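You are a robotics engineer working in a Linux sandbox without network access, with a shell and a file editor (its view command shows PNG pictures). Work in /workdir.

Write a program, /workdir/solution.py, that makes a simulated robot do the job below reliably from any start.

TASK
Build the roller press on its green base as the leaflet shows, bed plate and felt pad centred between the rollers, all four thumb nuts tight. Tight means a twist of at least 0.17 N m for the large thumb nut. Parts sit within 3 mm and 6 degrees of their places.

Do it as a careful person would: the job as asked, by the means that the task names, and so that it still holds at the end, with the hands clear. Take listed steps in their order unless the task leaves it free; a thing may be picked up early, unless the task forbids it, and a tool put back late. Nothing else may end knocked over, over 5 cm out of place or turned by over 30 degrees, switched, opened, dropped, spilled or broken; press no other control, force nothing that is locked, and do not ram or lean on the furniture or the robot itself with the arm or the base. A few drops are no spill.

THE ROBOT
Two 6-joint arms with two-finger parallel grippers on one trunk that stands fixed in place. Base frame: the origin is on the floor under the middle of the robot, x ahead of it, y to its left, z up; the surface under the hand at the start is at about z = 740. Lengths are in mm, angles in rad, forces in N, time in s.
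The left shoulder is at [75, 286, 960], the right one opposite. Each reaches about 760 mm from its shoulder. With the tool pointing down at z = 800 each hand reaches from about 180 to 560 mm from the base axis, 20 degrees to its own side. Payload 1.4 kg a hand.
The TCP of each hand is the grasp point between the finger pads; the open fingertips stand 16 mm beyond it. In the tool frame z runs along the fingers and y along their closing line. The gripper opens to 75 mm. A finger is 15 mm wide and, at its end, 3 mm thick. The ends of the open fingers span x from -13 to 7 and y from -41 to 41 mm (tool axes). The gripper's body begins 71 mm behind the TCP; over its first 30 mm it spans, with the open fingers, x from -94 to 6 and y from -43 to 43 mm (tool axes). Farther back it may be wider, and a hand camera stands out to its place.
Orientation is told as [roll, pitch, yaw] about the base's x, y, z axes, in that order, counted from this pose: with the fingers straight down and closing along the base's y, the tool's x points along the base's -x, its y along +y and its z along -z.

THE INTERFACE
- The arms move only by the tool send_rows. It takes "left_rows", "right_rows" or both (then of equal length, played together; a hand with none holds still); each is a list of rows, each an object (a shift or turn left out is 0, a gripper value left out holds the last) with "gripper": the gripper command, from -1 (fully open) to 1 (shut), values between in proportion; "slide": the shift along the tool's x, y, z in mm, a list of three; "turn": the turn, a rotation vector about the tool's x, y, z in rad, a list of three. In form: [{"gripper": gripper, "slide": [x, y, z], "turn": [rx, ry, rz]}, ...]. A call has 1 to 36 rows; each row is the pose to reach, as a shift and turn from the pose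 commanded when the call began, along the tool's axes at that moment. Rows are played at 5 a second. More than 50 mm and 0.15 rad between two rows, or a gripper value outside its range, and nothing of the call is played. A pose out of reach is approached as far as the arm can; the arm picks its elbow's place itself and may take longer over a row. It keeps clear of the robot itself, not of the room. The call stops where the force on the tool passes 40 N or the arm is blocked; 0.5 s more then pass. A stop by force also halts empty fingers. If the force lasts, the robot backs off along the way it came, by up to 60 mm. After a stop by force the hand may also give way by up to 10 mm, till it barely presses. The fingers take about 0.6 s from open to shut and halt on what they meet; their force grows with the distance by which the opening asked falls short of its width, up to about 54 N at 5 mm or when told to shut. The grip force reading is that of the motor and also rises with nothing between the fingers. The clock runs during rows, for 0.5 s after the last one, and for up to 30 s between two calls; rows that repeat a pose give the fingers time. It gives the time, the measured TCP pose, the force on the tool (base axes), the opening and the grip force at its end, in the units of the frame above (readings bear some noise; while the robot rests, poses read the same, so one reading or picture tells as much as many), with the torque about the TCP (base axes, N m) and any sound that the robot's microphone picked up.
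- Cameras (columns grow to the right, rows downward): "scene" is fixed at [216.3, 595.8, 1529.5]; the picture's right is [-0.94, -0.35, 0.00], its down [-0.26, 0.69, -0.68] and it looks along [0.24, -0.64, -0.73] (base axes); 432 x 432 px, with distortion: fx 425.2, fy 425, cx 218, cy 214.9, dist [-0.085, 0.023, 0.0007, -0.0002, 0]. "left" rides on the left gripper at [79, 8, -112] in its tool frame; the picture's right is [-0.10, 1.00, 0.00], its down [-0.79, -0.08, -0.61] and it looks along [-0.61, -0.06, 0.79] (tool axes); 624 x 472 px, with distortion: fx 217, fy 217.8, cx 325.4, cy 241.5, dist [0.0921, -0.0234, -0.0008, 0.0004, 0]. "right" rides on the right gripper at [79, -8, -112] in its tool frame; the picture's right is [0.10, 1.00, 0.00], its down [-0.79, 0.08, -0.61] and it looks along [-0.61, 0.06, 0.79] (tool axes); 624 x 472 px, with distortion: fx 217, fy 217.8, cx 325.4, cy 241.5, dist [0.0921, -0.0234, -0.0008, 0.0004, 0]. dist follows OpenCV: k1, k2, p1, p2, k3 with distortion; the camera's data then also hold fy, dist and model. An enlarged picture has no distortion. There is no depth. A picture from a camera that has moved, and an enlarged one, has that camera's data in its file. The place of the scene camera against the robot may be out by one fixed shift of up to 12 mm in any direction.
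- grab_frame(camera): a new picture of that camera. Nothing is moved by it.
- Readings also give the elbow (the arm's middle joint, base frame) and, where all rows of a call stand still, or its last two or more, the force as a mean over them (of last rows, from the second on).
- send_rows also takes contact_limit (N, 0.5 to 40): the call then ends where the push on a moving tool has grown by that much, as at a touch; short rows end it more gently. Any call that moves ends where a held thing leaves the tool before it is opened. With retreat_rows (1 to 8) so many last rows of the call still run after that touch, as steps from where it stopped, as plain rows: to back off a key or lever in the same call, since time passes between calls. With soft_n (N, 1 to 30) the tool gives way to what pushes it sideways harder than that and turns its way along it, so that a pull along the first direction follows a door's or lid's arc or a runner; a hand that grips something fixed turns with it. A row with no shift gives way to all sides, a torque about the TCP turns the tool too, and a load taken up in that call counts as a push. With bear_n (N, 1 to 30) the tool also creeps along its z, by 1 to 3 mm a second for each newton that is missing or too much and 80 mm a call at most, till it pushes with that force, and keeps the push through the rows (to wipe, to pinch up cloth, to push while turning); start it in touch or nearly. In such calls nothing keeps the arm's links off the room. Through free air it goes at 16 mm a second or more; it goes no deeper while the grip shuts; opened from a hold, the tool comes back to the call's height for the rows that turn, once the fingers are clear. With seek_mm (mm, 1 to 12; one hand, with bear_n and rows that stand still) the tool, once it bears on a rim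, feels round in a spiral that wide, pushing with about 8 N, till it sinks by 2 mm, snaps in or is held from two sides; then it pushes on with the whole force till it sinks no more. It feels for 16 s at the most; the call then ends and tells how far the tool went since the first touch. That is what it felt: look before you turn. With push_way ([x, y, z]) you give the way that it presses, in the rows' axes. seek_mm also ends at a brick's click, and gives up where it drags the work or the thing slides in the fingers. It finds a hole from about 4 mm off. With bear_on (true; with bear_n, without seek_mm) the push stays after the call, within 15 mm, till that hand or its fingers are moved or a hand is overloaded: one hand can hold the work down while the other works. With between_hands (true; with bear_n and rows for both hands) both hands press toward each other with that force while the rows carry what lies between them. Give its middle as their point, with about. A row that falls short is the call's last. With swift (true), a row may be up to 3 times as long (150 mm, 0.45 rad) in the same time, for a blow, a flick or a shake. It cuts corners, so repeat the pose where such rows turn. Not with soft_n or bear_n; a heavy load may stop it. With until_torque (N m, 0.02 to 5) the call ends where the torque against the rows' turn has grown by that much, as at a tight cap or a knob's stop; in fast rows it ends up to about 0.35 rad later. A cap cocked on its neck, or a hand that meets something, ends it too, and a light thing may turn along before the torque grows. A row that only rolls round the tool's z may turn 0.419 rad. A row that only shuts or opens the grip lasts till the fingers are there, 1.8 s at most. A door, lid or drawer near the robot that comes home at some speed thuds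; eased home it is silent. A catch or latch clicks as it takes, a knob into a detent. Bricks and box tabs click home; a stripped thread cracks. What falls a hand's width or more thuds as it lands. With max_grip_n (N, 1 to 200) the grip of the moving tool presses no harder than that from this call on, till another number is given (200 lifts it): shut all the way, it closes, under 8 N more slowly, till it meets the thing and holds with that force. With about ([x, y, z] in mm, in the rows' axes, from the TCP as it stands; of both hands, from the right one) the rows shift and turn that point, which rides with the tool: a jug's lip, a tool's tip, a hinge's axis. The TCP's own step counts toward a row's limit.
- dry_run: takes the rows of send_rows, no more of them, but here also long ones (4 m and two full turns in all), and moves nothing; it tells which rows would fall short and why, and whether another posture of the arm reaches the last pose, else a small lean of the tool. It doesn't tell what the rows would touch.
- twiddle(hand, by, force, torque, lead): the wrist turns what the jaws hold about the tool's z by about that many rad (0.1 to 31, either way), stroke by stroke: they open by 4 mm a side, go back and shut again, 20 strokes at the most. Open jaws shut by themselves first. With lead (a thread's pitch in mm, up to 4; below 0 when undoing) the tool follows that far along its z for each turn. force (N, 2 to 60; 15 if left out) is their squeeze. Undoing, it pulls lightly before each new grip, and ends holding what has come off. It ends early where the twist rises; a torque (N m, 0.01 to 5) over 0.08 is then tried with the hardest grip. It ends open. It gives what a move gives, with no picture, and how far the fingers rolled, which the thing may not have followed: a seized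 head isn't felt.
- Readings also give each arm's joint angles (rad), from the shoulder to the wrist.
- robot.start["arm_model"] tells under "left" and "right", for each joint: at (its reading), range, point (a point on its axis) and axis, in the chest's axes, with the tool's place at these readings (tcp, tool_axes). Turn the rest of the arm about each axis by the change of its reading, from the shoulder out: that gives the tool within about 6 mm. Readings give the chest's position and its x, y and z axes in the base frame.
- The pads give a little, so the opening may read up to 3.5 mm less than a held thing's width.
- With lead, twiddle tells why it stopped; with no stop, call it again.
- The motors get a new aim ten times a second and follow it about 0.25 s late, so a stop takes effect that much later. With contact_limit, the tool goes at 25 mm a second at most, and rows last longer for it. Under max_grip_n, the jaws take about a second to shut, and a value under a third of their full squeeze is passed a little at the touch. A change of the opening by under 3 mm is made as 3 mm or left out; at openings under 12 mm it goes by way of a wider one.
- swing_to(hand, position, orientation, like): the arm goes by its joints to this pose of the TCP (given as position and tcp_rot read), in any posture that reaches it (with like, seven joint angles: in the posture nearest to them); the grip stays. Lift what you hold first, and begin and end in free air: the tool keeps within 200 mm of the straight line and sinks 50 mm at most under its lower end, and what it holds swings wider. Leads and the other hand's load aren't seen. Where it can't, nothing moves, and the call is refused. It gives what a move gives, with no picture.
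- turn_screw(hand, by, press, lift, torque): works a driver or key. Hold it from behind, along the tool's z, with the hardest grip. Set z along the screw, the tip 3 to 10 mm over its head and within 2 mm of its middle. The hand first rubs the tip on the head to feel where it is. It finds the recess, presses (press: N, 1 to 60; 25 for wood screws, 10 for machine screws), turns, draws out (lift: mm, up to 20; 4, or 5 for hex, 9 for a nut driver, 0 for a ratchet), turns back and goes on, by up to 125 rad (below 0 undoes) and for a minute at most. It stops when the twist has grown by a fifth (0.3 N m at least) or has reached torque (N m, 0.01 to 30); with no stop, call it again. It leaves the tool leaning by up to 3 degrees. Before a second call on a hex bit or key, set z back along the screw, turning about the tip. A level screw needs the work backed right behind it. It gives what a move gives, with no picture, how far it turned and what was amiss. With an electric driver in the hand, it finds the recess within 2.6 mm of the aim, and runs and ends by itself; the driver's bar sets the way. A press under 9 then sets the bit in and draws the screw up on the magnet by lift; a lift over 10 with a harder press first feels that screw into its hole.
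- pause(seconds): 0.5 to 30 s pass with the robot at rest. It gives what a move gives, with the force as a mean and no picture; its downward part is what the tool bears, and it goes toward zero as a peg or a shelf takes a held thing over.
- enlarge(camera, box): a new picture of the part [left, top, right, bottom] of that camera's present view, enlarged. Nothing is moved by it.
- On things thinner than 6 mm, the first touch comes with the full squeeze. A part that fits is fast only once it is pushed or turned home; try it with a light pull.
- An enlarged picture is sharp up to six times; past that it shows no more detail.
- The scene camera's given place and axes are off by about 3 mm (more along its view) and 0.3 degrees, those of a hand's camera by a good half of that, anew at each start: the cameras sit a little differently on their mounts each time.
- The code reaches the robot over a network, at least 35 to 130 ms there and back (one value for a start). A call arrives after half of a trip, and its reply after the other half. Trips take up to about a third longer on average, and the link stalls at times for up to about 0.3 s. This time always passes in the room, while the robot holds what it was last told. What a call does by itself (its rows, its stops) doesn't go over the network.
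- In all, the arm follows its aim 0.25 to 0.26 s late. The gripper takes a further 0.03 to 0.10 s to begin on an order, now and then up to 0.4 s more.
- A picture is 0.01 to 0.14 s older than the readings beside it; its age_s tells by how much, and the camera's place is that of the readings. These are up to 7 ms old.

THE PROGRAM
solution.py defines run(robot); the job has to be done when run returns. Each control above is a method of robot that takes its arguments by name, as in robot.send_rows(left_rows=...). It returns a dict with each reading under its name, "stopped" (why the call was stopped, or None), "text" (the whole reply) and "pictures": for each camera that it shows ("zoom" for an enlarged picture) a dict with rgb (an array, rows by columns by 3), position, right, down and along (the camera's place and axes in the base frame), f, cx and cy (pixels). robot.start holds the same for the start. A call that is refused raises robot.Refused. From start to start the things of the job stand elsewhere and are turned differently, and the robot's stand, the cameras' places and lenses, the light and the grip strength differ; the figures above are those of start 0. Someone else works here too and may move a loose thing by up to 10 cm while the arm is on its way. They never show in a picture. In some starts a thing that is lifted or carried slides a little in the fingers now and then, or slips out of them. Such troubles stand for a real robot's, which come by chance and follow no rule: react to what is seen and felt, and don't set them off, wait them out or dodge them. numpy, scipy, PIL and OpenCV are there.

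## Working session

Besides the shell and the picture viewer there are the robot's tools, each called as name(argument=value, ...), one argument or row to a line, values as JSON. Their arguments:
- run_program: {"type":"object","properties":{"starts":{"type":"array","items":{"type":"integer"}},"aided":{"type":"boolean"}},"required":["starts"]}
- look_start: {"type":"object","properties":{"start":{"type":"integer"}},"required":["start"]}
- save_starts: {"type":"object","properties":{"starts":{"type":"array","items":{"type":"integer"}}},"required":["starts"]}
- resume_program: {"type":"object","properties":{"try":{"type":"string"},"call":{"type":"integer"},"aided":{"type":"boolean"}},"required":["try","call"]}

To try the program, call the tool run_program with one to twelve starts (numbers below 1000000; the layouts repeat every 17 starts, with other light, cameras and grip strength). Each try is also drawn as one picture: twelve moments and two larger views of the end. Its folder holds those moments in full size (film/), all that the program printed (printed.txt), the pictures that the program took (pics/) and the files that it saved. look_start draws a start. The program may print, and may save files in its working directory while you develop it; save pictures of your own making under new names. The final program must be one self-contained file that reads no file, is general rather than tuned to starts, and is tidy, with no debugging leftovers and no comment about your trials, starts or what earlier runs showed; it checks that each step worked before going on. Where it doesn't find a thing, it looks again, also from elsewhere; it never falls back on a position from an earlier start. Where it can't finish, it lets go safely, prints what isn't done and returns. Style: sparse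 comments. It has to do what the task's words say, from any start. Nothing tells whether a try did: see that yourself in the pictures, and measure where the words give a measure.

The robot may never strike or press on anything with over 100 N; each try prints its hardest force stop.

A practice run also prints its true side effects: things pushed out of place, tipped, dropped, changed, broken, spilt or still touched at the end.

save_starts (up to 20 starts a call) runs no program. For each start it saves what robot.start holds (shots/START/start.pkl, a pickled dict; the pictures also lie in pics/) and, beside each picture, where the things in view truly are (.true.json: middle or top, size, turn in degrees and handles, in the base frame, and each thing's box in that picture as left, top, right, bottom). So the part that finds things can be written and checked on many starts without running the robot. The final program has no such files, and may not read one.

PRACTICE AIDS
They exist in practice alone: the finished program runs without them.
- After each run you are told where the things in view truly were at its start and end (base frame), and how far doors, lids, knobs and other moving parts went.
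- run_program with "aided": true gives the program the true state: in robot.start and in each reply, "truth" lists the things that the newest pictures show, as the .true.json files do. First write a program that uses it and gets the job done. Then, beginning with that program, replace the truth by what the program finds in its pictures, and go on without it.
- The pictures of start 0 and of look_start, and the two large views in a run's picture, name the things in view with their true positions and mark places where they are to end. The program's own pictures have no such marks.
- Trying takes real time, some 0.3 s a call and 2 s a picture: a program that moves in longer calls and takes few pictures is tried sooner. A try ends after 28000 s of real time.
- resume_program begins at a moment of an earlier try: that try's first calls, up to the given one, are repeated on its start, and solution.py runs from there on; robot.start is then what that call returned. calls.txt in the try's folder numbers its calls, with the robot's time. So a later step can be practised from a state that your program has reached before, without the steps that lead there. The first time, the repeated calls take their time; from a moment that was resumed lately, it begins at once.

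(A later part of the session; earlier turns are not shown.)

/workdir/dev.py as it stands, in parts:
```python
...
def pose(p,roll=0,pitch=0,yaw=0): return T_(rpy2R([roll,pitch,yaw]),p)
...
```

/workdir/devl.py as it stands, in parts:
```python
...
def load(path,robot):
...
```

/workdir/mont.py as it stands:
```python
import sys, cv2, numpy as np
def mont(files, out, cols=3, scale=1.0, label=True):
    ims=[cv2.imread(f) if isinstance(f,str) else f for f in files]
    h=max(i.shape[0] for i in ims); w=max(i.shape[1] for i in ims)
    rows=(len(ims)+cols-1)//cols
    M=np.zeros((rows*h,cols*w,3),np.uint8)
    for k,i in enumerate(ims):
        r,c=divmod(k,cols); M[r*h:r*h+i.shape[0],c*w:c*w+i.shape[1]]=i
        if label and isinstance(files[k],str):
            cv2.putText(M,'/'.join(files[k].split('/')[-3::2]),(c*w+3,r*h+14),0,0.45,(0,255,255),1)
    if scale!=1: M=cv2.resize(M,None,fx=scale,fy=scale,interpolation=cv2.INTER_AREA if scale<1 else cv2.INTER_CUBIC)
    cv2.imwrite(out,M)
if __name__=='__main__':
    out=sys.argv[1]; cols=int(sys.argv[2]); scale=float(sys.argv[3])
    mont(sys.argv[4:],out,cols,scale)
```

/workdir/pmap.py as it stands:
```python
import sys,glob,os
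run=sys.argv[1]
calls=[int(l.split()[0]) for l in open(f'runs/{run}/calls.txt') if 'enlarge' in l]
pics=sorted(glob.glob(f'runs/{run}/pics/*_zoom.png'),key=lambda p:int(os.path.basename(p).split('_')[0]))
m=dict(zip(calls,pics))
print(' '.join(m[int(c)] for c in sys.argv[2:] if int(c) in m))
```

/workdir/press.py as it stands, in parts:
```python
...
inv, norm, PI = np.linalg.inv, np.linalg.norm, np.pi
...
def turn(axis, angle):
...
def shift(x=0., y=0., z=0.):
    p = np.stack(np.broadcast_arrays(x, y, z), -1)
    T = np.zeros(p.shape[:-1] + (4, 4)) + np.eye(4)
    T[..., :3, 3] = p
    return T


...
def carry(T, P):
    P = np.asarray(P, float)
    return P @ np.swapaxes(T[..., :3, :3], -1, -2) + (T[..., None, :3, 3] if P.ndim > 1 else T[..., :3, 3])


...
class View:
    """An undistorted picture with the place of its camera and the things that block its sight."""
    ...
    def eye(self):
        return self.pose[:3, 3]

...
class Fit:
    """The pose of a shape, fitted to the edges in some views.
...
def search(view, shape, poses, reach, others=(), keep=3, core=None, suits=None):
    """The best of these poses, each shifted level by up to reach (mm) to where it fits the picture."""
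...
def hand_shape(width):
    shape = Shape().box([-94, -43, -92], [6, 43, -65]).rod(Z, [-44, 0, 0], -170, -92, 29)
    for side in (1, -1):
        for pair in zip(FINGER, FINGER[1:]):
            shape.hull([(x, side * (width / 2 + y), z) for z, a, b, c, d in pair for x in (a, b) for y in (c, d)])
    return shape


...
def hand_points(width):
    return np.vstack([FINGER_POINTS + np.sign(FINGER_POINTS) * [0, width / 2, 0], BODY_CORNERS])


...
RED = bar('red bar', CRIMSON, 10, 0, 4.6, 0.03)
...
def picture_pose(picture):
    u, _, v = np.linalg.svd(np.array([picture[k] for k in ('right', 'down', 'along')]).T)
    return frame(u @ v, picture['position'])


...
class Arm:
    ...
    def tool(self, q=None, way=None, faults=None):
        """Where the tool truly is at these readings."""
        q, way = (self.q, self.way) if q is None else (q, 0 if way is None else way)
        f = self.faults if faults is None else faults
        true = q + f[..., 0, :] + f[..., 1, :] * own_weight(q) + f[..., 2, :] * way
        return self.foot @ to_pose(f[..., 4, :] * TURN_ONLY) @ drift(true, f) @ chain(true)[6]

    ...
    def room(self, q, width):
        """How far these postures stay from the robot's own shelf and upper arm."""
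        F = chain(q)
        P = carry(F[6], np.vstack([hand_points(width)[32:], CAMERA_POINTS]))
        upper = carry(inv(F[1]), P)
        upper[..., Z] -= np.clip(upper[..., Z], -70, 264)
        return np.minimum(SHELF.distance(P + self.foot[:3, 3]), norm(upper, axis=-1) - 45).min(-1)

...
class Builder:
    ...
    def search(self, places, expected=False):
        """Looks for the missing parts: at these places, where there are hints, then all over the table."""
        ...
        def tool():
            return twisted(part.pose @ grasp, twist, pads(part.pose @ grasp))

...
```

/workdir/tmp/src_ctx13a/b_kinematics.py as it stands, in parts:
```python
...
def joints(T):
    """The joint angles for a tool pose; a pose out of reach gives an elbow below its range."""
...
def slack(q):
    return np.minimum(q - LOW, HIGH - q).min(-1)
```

View /workdir/tmp/m1.png

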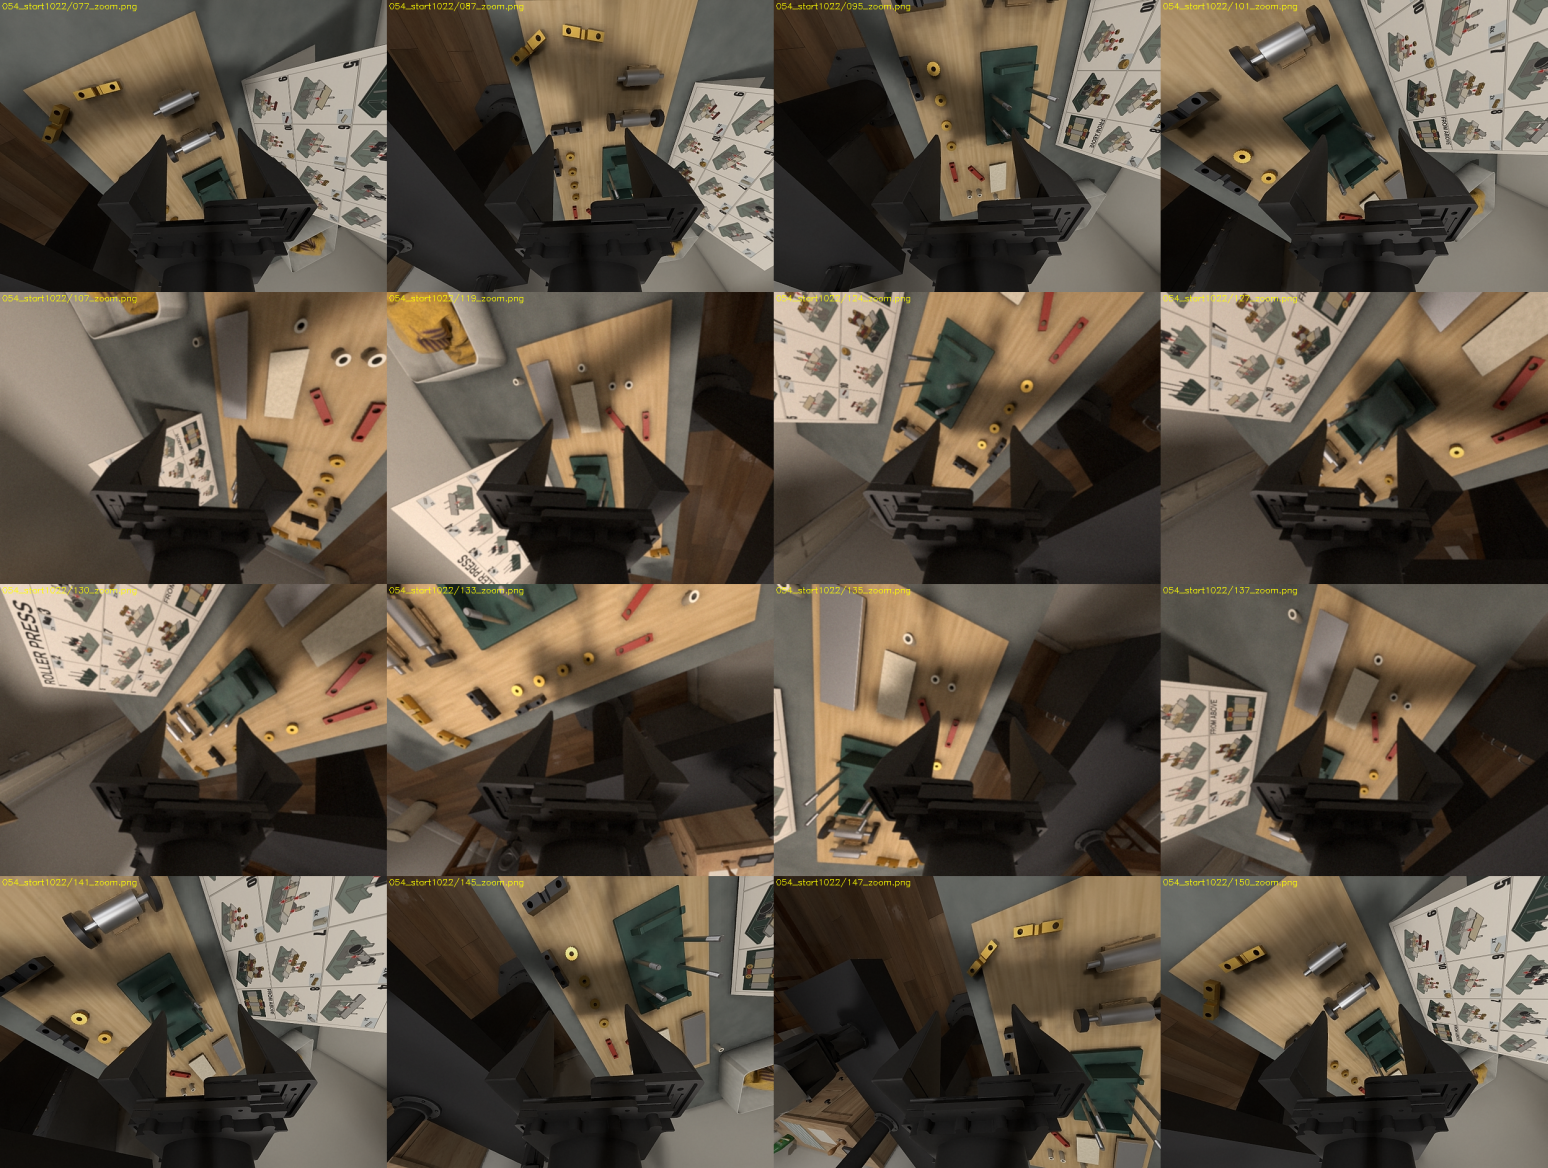

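```bash
cd /workdir && python mont.py tmp/m1.png 6 0.42 $(python pmap.py 053_start1029 $(seq 140 300)); python mont.py tmp/m2.png 6 0.42 $(python pmap.py 053_start1031 $(seq 720 860)); awk '$1>720 && $1<860' runs/053_start1031/calls.txt | awk '{printf "%s:%s:%s ", $1,$2,substr($4,1,2)}' | fold -w 220
```

```text
721:1410.3:en 722:1415.7:se 723:1415.8:en 724:1418.0:se 725:1419.3:se 726:1421.0:se 727:1422.3:se 728:1424.1:se 729:1424.2:en 730:1426.6:se 731:1428.0:se 732:1430.0:se 733:1431.4:se 734:1432.3:sw 735:1436.5:se 736:1437.3
:sw 737:1440.9:se 738:1441.0:en 739:1441.3:en 740:1453.2:se 741:1460.0:se 742:1460.1:en 743:1461.6:se 744:1462.4:se 745:1463.6:se 746:1464.8:se 747:1465.6:se 748:1466.8:se 749:1467.6:se 750:1468.4:se 751:1469.2:se 752:14
70.0:se 753:1470.8:se 754:1471.6:se 755:1472.4:se 756:1473.2:se 757:1474.6:se 758:1476.0:se 759:1477.2:se 760:1480.0:se 761:1481.2:se 762:1482.0:sw 763:1488.5:se 764:1489.3:sw 765:1492.7:se 766:1492.7:en 767:1493.1:en 76
8:1505.3:se 769:1511.9:se 770:1512.0:en 771:1514.0:se 772:1514.8:se 773:1516.0:se 774:1516.8:se 775:1517.6:se 776:1519.0:se 777:1520.4:se 778:1521.8:se 779:1524.8:se 780:1526.0:se 781:1526.8:sw 782:1533.2:se 783:1534.0:s
w 784:1537.2:se 785:1537.3:en 786:1537.7:en 787:1549.6:se 788:1556.2:se 789:1556.3:en 790:1558.4:se 791:1559.2:se 792:1560.7:se 793:1561.7:se 794:1562.7:se 795:1563.7:se 796:1564.5:se 797:1565.7:se 798:1566.5:se 799:1567
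.3:se 800:1568.9:se 801:1570.3:se 802:1571.7:se 803:1574.6:se 804:1575.8:se 805:1576.7:sw 806:1582.9:se 807:1583.7:sw 808:1586.9:se 809:1587.0:en 810:1587.3:en 811:1602.3:se 812:1602.3:en 813:1604.3:se 814:1605.9:se 815:
1607.3:se 816:1609.1:se 817:1609.2:en 818:1614.9:se 819:1615.0:en 820:1617.5:se 821:1618.9:se 822:1620.9:se 823:1622.4:se 824:1623.6:se 825:1626.2:se 826:1629.0:sw 827:1632.0:se 828:1632.8:sw 829:1638.8:se 830:1638.9:en 
831:1640.9:se 832:1641.9:se 833:1643.3:se 834:1644.7:se 835:1646.1:se 836:1648.3:se 837:1649.3:se 838:1650.7:se 839:1652.1:se 840:1653.9:se 841:1654.0:en 842:1660.1:se 843:1661.8:se 844:1661.8:en 845:1662.2:en 846:1663.8
:se 847:1665.2:se 848:1666.2:se 849:1667.2:se 850:1668.6:se 851:1669.6:se 852:1671.2:se 853:1672.5:se 854:1680.4:se 855:1687.3:se 856:1688.8:se 857:1690.2:se 858:1692.1:se 859:1692.2:en 
```

View /workdir/tmp/m1.png

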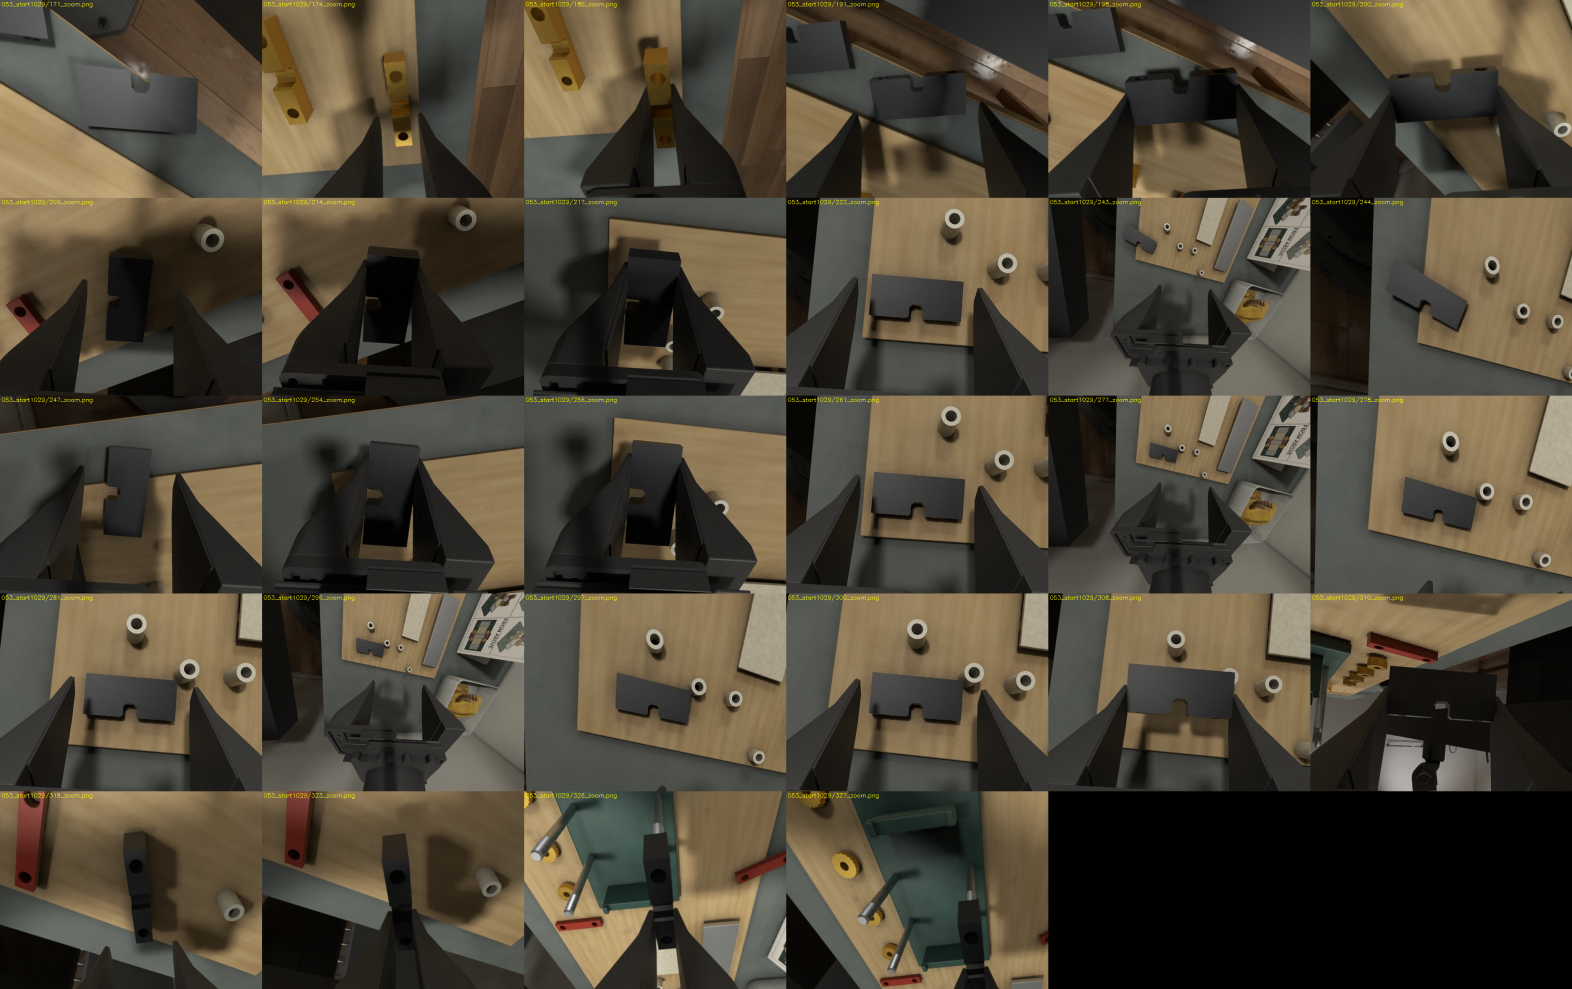

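View /workdir/tmp/m2.png

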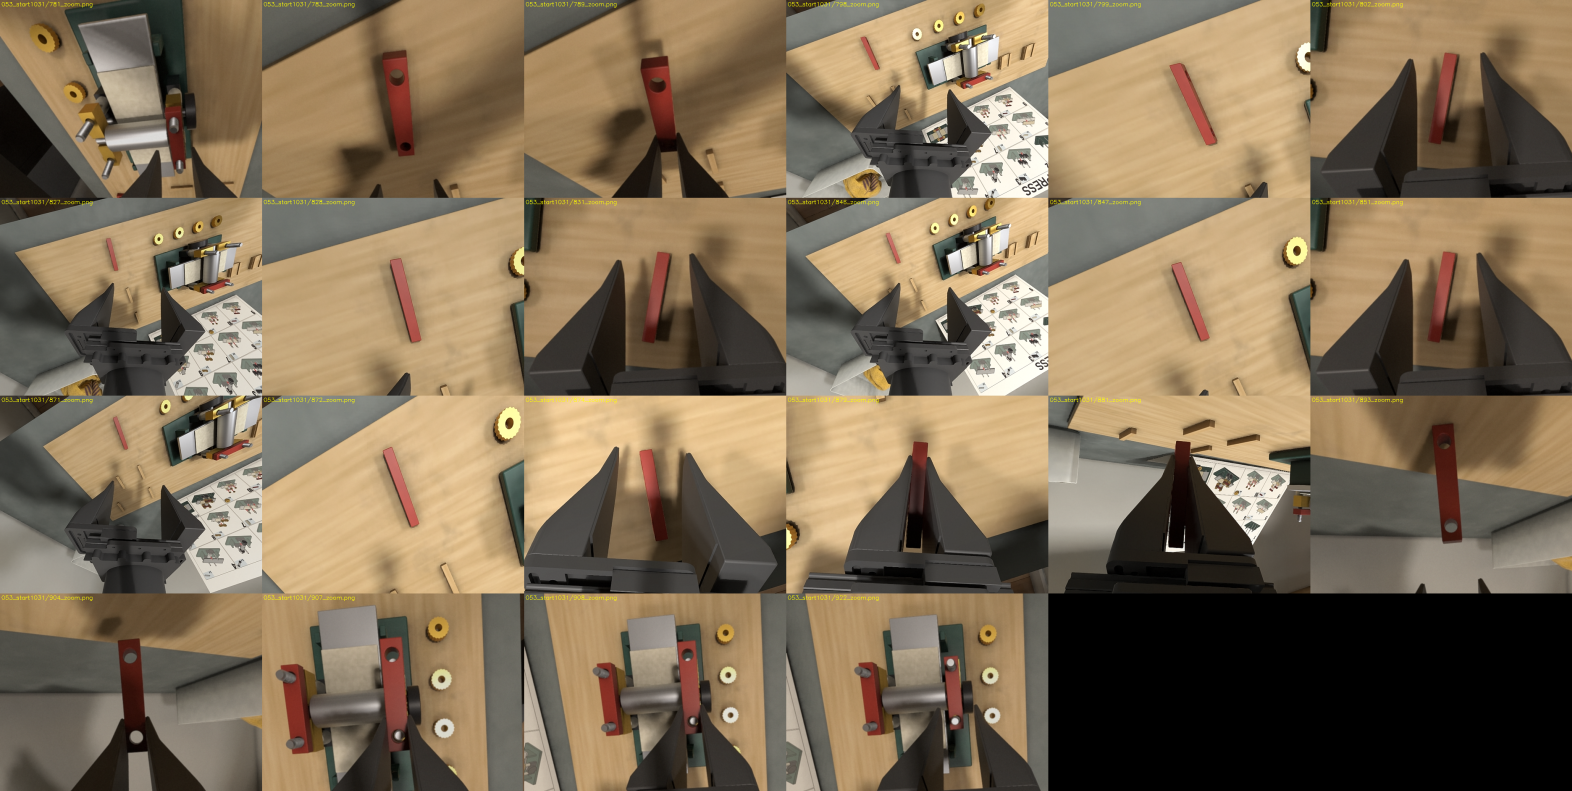

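```bash
cd /workdir && python mont.py tmp/m1.png 5 0.5 $(python pmap.py 053_start1033 $(seq 636 690)); awk '$1>635 && $1<690' runs/053_start1033/calls.txt | awk '{printf "%s:%s:%s ", $1,$2,substr($4,1,2)}' | fold -w 220; echo; cat $(python pmap.py 053_start1031 742 812 | sed 's/png/json/g')
```

```text
636:1386.3:se 637:1386.4:en 638:1391.2:se 639:1391.3:en 640:1393.1:se 641:1394.2:se 642:1396.2:se 643:1397.3:se 644:1398.8:se 645:1400.2:se 646:1402.6:se 647:1404.1:se 648:1406.3:se 649:1407.8:se 650:1408.7:sw 651:1410.8
:se 652:1410.9:en 653:1411.2:en 654:1415.0:se 655:1415.2:en 656:1417.0:se 657:1418.1:se 658:1420.0:se 659:1421.4:se 660:1422.9:se 661:1424.3:se 662:1426.2:se 663:1426.3:en 664:1428.8:se 665:1430.2:se 666:1431.9:se 667:14
33.4:se 668:1434.3:sw 669:1436.6:se 670:1436.8:en 671:1437.1:en 672:1444.3:se 673:1444.4:en 674:1446.3:se 675:1447.4:se 676:1449.5:se 677:1450.9:se 678:1452.4:se 679:1454.2:se 680:1454.4:en 681:1458.6:se 682:1460.3:se 68
3:1460.4:en 684:1460.9:en 685:1462.5:se 686:1464.0:se 687:1466.0:se 688:1467.1:se 689:1468.6:se 
{"position": [306.8, -157.1, 958.1], "right": [-0.0005, -0.9931, -0.1176], "down": [-0.9984, 0.0071, -0.056], "along": [0.0564, 0.1174, -0.9915], "f": 569.4, "cx": 328.9, "cy": 215.2, "age_s": 0.097}{"position": [336.5, -116.5, 943.4], "right": [-0.3045, -0.9451, 0.1192], "down": [-0.9521, 0.3052, -0.0115], "along": [-0.0256, -0.1171, -0.9928], "f": 581.8, "cx": 296.8, "cy": 212.2, "age_s": 0.082}
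```

View /workdir/tmp/m1.png

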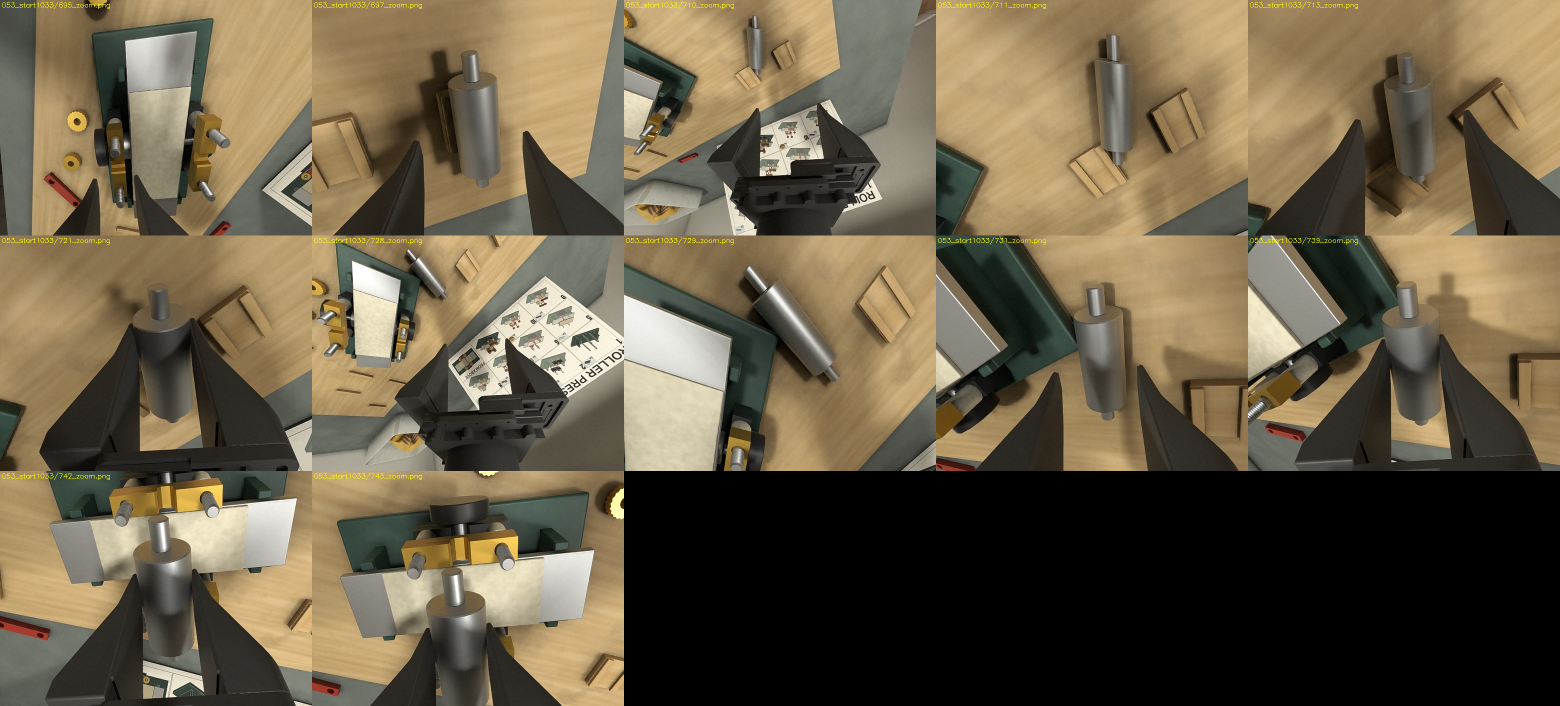

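```bash
cd /workdir && grep -n "def lifted" -A8 src/*.py; cat src/b_kinematics.py; python - <<'E'
import sys; sys.path.insert(0,'/workdir')
from devl import *
import json,subprocess
st=pickle.load(open('shots/11/start.pkl','rb'))
class R: start=st
for call,side in ((742,'left'),(770,'left'),(789,'left'),(812,'right')):
    f=subprocess.check_output(['python','pmap.py','053_start1031',str(call)]).decode().strip()
    p=json.load(open(f[:-3]+'json')); p['rgb']=cv2.imread(f)[...,::-1].copy()
    a=Arm(R,side); C=picture_pose(p); tool=C@inv(a.mount); q=joints(inv(a.foot)@tool)
    v=View(p,C,[(hand_shape(34),tool,1.5)])
    red=(p['rgb'][...,0]>1.7*p['rgb'][...,1].astype(float))&(p['rgb'][...,0]>80); y,x=np.nonzero(red)
    ray=C[:3,:3]@np.r_[np.array([x.mean(),y.mean()])-v.centre,v.f]
    best=None
    for z in range(735,780,5):
        P=v.eye+ray*(z-v.eye[2])/ray[2]
        for T in search(v,RED.shape,shift(*P)@turn(Z,np.arange(36)*PI/36)@turn(X,PI/2),10,keep=2):
            ft=Fit([v],RED.shape,T,[30,30,30,.06,.2,.06])
            if best is None or ft.score>best.score: best=ft
    tips=carry(tool,hand_points(10)[:8])
    print(call,side,'q',q,'slack',slack(q),'score',best.score,'bar',best.pose[:3,3],'tcp',tool[:3,3],'z axis',tool[:3,2]); print('   tips rel. bar',(tips-best.pose[:3,3])[[0,1,4,5]].round(1).tolist(), 'room',a.room(q,34))
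E
```

```text
src/a_geometry.py:63:def lifted(T, height):
src/a_geometry.py-64-    """Tool poses raised within the plane of the finger pads."""
src/a_geometry.py-65-    y = T[..., :3, Y]
src/a_geometry.py-66-    return shift(*np.moveaxis(np.multiply.outer(height, unit(AXES[Z] - y * y[..., 2:])), -1, 0)) @ T
src/a_geometry.py-67-
src/a_geometry.py-68-
src/a_geometry.py-69-def spun(T, angle, point=None):
src/a_geometry.py-70-    """A pose turned about the upright through a point, or through its own origin."""
src/a_geometry.py-71-    p = np.moveaxis(T[..., :3, 3] if point is None else np.asarray(point), -1, 0)
# ---------------------------------------------------------------- kinematics
# Joints: azimuth, shoulder, elbow, wrist pitch, wrist yaw, roll. Both arms are alike in these terms.

JOINT_AXES = (Z, Y, Y, Y, X, Z)
LINKS = shift(*np.array([[20, 0, 0], [0, 0, 264], [-60, 0, 245], [0, 0, 74], [0, 0, 0], [44, 0, 166.35]]).T)
LOW = np.array([-2.3, -1.53, 0.36, -1.53, -1.53, -2.05])
HIGH = np.array([2.3, 2.05, 3.05, 1.53, 1.53, 2.05])
DOWN = np.diag([-1., 1, -1, 1])


def chain(q):
    """The frames of the six joints and of the tool, from the foot of the arm."""
    T, frames = np.eye(4), []
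    for i, axis in enumerate(JOINT_AXES):
        T = T @ turn(axis, q[..., i])
        frames.append(T)
        T = T @ LINKS[i]
    return frames + [T]


def joints(T):
    """The joint angles for a tool pose; a pose out of reach gives an elbow below its range."""
    wrist = T[..., :3, 3] - T[..., :3, :3] @ LINKS[5, :3, 3]
    azimuth = np.arctan2(wrist[..., Y], wrist[..., X])
    M = turn(Z, -azimuth) @ T
    pitch = np.arctan2(M[..., 0, 2], M[..., 2, 2]) % (2 * PI)
    r = np.hypot(wrist[..., X], wrist[..., Y]) - LINKS[0, X, 3] - LINKS[3, Z, 3] * np.sin(pitch)
    z = wrist[..., Z] - LINKS[3, Z, 3] * np.cos(pitch)
    upper, fore, bend = LINKS[1, Z, 3], norm(LINKS[2, :3, 3]), np.arctan2(-LINKS[2, X, 3], LINKS[2, Z, 3])
    e = np.arccos(np.clip((r * r + z * z - upper ** 2 - fore ** 2) / (2 * upper * fore), -1, 1))
    shoulder = np.arctan2(r, z) - np.arctan2(fore * np.sin(e), upper + fore * np.cos(e))
    return np.stack([azimuth, shoulder, e + bend, pitch - shoulder - e - bend,
                     -np.arcsin(np.clip(M[..., 1, 2], -1, 1)), np.arctan2(M[..., 1, 0], M[..., 1, 1])], -1)


def jacobian(frames, point=None):
    """Motion of a point of the tool and turn of the tool (rows) for each joint (columns)."""
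    point = frames[6][..., :3, 3] if point is None else point
    axes = [F[..., :3, k] for F, k in zip(frames, JOINT_AXES)]
    return np.stack([np.concatenate([np.cross(a, point - F[..., :3, 3]), a], -1) for a, F in zip(axes, frames)], -1)


def own_weight(q):
    """The torques (N m) that the arm's weight puts on its joints."""
    F = chain(q)
    at = [f[..., :3, 3] for f in F]
    masses = ((2, (at[1] + at[2]) / 2, 1.2), (3, (at[2] + at[3]) / 2, 1.0), (4, at[4], 0.45), (5, at[5], 0.4),
              (6, carry(F[6], [-35, 0, -90]), 0.7))
    return sum(-9.81e-3 * kg * jacobian(F, c)[..., Z, :] * (np.arange(6) < n) for n, c, kg in masses)


def slack(q):
    return np.minimum(q - LOW, HIGH - q).min(-1)


742 left q [-1.314  0.975  1.316  0.746 -0.717  1.814] slack 0.23563222930767447 score 0.8260741877293719 bar [ 311.668 -129.653  764.5  ] tcp [ 321.303 -138.904  822.424] z axis [ 0.656  0.09  -0.75 ]
   tips rel. bar [[14.9, -13.0, 41.4], [14.2, -3.0, 42.0], [24.9, -12.7, 50.2], [24.2, -2.8, 50.7]] room 19.198544885449735
770 left q [-1.316  0.957  1.35   0.728 -0.717  1.822] slack 0.22758283283805536 score 0.9552575255493521 bar [ 311.596 -129.447  764.654] tcp [ 319.558 -135.541  822.989] z axis [ 0.656  0.088 -0.749]
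   tips rel. bar [[13.2, -9.8, 41.8], [12.5, 0.2, 42.4], [23.2, -9.7, 50.6], [22.5, 0.3, 51.2]] room 17.7080290126828
789 left q [-1.315  0.962  1.331  0.746 -0.715  1.819] slack 0.23144758480224725 score 0.7978575991014287 bar [ 311.899 -129.553  764.679] tcp [ 320.095 -137.043  824.554] z axis [ 0.654  0.09  -0.751]
   tips rel. bar [[13.4, -11.2, 43.3], [12.7, -1.2, 43.9], [23.4, -11.0, 52.1], [22.7, -1.0, 52.7]] room 18.160301631803236
812 right q [ 0.973  0.435  2.402  0.192  0.672 -1.839] slack 0.21094516279708997 score 0.9918409187827039 bar [ 322.788 -140.532  746.614] tcp [ 338.249 -134.545  808.307] z axis [ 0.564 -0.278 -0.778]
   tips rel. bar [[17.2, -1.1, 45.5], [21.0, 8.1, 45.0], [26.9, -4.6, 53.9], [30.7, 4.6, 53.3]] room 33.100289436677826
```

```bash
cd /workdir && for f in runs/04[2-5]*/log.txt runs/05*/log.txt; do grep -v -E "^ {5,}" $f | grep -E "^ plan|gripped|missed| fetch" | grep -A3 -E "w72| fetch" | cut -c1-200 | sed "s|^|$(echo $f | cut -c6-18) |"; done | head -90
```

```text
042_start0/lo  plan 29.84 [326.7  48.3 747.3] r w72/75 30°/1.92>30°/1.68 @[ 400. -360.  756.]; r w32/56 20°/1.41>20°/1.76 @[ 400. -360.  756.]; r w32/56 40°/2.11>50°/2.76 @[ 400. -360.  785.]; r w14/38 40°/1.89>50°
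042_start0/lo    gripped 71.0 53.8 [-1.   0.7  0.1] [-0.003 -0.001 -0.003]
042_start0/lo  plan 18.4 [ 397.5 -356.6  756. ] r w32/56 20°/1.43>20°/1.76 @[ 400. -360.  756.]; r w32/56 40°/2.11>50°/2.76 @[ 400. -360.  785.]; r w14/38 40°/1.89>50°/1.92 d0
042_start0/lo    gripped 31.6 53.8 [-0.9 -1.6 -0.7] [-0.003 -0.002  0.004]
042_start10/l  fetch 0.82 right (np.float64(15.0), np.float64(26.0), 0) 1.42 2.09
042_start10/l    gripped 12.9 59.9 [ 1.2  1.1 -0.4] [-0.003 -0.003 -0.002]
042_start10/l  plan 12.45 [ 368.7 -226.1  756.5] r w15/39 50°/2.02>40°/0.83 d10
042_start10/l    gripped 12.9 60.0 [-3.  -0.3  0.7] [-0.002 -0.006  0.   ]
042_start10/l --
042_start10/l  fetch 5.38 right (np.float64(14.0), np.float64(37.0), -0.4) 46.46 0.83
042_start10/l    gripped 13.2 59.9 [-1.3 -1.4 -1.9] [ 0.004 -0.     0.004]
042_start10/l  plan 4.6 [ 354.2 -118.7  754. ] l w14/38 20°/1.01>20°/1.87 d6
042_start10/l    gripped 13.2 60.1 [-1.  -0.5 -0.8] [ 0.003  0.001 -0.   ]
042_start13/l  plan 13.17 [ 357.1 -161.2  756. ] l w72/75 50°/1.79>40°/2.32 @[400. 285. 765.]; l w14/38 10°/1.97>10°/1.69 d0
042_start13/l    gripped 71.0 52.4 [-0.3  0.5 -0.7] [-0.003  0.    -0.002]
042_start13/l  plan 7.32 [412.  282.5 785. ] r w14/38 60°/1.01>30°/1.21 d10
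042_start13/l  plan 7.77 [394.6 274.5 785. ] l w14/53 skew0.50 31°/1.42>60°/2.48 d0
042_start6/lo  plan 22.79 [199.3 197.5 747.1] l w72/75 20°/2.30>20°/1.42 @[505. 225. 756.]; l w32/56 40°/2.22>50°/2.00 @[310. 315. 785.]; l w14/38 30°/1.57>60°/2.39 d0
042_start6/lo    gripped 71.0 57.8 [ 2.3 -0.7  1.1] [-0.002  0.001  0.005]
042_start6/lo    gripped 31.4 58.0 [-0.5  0.7 -2.1] [ 0.005  0.002 -0.002]
042_start6/lo    gripped 13.1 58.1 [ 0.1  1.  -0.7] [ 0.    -0.002 -0.008]
042_start6/lo --
042_start6/lo  fetch 0.79 right (np.float64(15.0), np.float64(26.0), 0) 7.99 2.61
042_start6/lo    gripped 13.1 57.7 [ 0.6 -0.7  0.3] [0.013 0.012 0.004]
042_start6/lo  plan 1000000.0 [ 325.8 -162.5  756.5] 
042_start6/lo  fetch 0.73 right (np.float64(24.0), np.float64(35.0), 0) 0.4 2.05
042_start6/lo    gripped 23.7 57.9 [ 0.022 -0.096  0.044] [-0.003 -0.003  0.002]
042_start6/lo  plan 9.92 [ 325.2 -166.1  756.5] r w15/39 50°/2.93>40°/1.28 d6
042_start6/lo    gripped 12.8 57.9 [-1.1 -0.3 -1. ] [ 0.003 -0.004  0.001]
042_start6/lo --
042_start6/lo  fetch 4.16 left (np.float64(14.0), np.float64(25.0), 0) 46.29 1.09
042_start6/lo    gripped 12.8 59.2 [-1.2 -0.5 -1.2] [-0.004  0.002 -0.001]
042_start6/lo  plan 6.23 [ 295.  -162.9  754. ] r w14/38 10°/2.34>10°/1.01 d10
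042_start6/lo    gripped 13.1 57.9 [ 1.1 -0.2  0.3] [ 0.001 -0.002  0.003]
043_start0/lo  fetch white spacer 2.59 right (np.float64(15.0), np.float64(26.0), array([0., 0., 0.])) 43.79
043_start0/lo    gripped 13.7 53.9 [ 0.4  0.6 -2.2] [-0.002  0.003 -0.003]
043_start0/lo  plan 1000000.0 [ 624.7 -267.5  758.6] 
043_start0/lo  fetch press bed plate 10.38 right (np.float64(56.0), np.float64(73.00401616891493), array([-0.005, -0.065, -0.2  ])) 30.72
043_start0/lo    gripped 55.8 54.4 [-1.   4.2 -1. ] [-0.013 -0.019 -0.017]
043_start0/lo  plan 1000000.0 [ 531.6 -243.1  757.3] 
043_start0/lo  fetch red bar 1.16 right (np.float64(14.0), np.float64(25.0), array([0., 0., 0.])) 3.77
043_start0/lo    gripped 13.3 53.9 [-0.6 -0.  -0.6] [-0.01  -0.022  0.001]
043_start0/lo  plan 1000000.0 [ 531.5 -243.8  757.4] 
043_start0/lo  fetch red bar 0.94 right (np.float64(14.0), np.float64(25.0), array([0., 0., 0.])) 9.08
043_start0/lo    gripped 13.3 53.3 [ 0.8 -0.5 -0.9] [0.002 0.002 0.003]
043_start0/lo  plan 1000000.0 [ 531.6 -242.6  757.7] 
043_start0/lo  fetch red bar 0.91 right (np.float64(14.0), np.float64(25.0), array([-0.   , -0.003,  0.   ])) 0.59
043_start0/lo    gripped 13.3 53.9 [ 1.3  0.6 -0.8] [-0.    -0.005 -0.001]
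043_start0/lo  plan 1000000.0 [ 531.6 -243.5  757.3] 
043_start0/lo  fetch red bar 1.03 right (np.float64(14.0), np.float64(25.0), array([-0.001,  0.002,  0.   ])) 18.89
043_start0/lo    gripped 13.3 53.7 [ 2.  -0.8  0.1] [ 0.005 -0.006 -0.007]
043_start0/lo  plan 1000000.0 [ 531.5 -242.7  757.6] 
043_start0/lo  fetch red bar 0.93 right (np.float64(14.0), np.float64(25.0), array([0., 0., 0.])) 4.8
043_start0/lo    gripped 13.3 53.9 [ 0.1 -2.5  0.9] [ 0.    -0.005 -0.001]
043_start0/lo  plan 1000000.0 [ 401.1 -358.6  753. ] 
043_start0/lo  fetch white spacer 0.88 right (np.float64(15.0), np.float64(26.0), array([0., 0., 0.])) 3.63
043_start0/lo    gripped 13.7 54.1 [-1.3 -0.6 -0.2] [-0.003 -0.001  0.007]
043_start0/lo  plan 1000000.0 [ 399.8 -358.7  750.2] 
043_start0/lo  fetch white spacer 0.83 right (np.float64(15.0), np.float64(26.0), array([0., 0., 0.])) 5.03
043_start0/lo    gripped 13.3 53.9 [ 0.9  0.6 -0.4] [ 0.003  0.001 -0.   ]
043_start0/lo  plan 1000000.0 [ 399.5 -360.6  748.4] 
043_start0/lo  fetch press bed plate 3.98 right (np.float64(56.0), np.float64(67.0), array([0.004, 0.005, 0.   ])) 37.84
043_start0/lo    gripped 55.8 54.3 [-0.2 -1.1  0.4] [ 0.004 -0.006 -0.001]
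043_start0/lo  plan 1000000.0 [ 414.7 -344.1  753. ] 
043_start0/lo  plan 1000000.0 [ 417.  -344.4  748.2] 
043_start0/lo  fetch white spacer 0.79 right (np.float64(15.0), np.float64(26.0), array([0., 0., 0.])) 4.39
043_start0/lo    gripped 12.9 54.0 [1.1 1.1 0.7] [ 0.002 -0.003  0.008]
043_start0/lo  plan 1000000.0 [ 532.1 -243.4  758. ] 
043_start0/lo  fetch red bar 0.99 right (np.float64(14.0), np.float64(25.0), array([0., 0., 0.])) 0.19
043_start0/lo  plan 2.28 [ 531.3 -243.3  757.2] r w54/75 1°/1.21>0°/1.42 @[ 505. -195.  751.]
043_start0/lo    gripped 53.8 6.6 [-2.2  0.6 -1. ] [-0.006  0.     0.005]
043_start13/l  fetch red bar 9.85 right (np.float64(14.0), np.float64(44.382079803373045), array([ 0. ,  0. , -0.6])) 41.59
043_start13/l    gripped 12.9 52.3 [ 0.   0.6 -1.1] [-0.001  0.004  0.   ]
043_start14/l  fetch red bar 13.76 right (np.float64(14.0), np.float64(74.28920543925061), array([ 0.017,  0.026, -1.   ])) 44.46
043_start14/l    gripped 0.0 42.3 [-4.7  0.1 -1.4] [ 0.008 -0.005 -0.008]
043_start14/l  TROUBLE the fingers missed the red bar
043_start14/l  plan 1000000.0 [741.9 -96.9 743.9] 
043_start14/l  fetch white spacer 3.44 right (np.float64(15.0), np.float64(26.0), array([0., 0., 0.])) 44.36
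043_start14/l  plan 1000000.0 [741.9 -97.  743.4] 
043_start14/l  fetch white spacer 3.68 right (np.float64(15.0), np.float64(26.0), array([0., 0., 0.])) 50.91
043_start14/l    gripped 13.4 56.6 [-1.1  0.3  0.4] [ 0.022  0.013 -0.009]
043_start14/l  plan 1000000.0 [741.1 -96.8 743.6] 
043_start15/l  fetch red bar 8.76 right (np.float64(14.0), np.float64(55.8058641646201), array([ 0. ,  0. , -0.8])) 49.91
043_start15/l    gripped 0.0 39.5 [-3.7 -0.8 -0.5] [ 0.001 -0.007  0.   ]
043_start15/l  TROUBLE the fingers missed the red bar
043_start15/l  plan 1000000.0 [662.4  72.1 744.1] 
043_start15/l --
043_start15/l  fetch red bar 15.82 left (np.float64(14.0), np.float64(74.28920543925061), array([ 0.051,  0.024, -1.   ])) 40.33
043_start15/l    gripped 0.0 39.1 [-3.3 -0.8 -2.8] [ 0.017 -0.007 -0.005]
043_start15/l  TROUBLE the fingers missed the red bar
```

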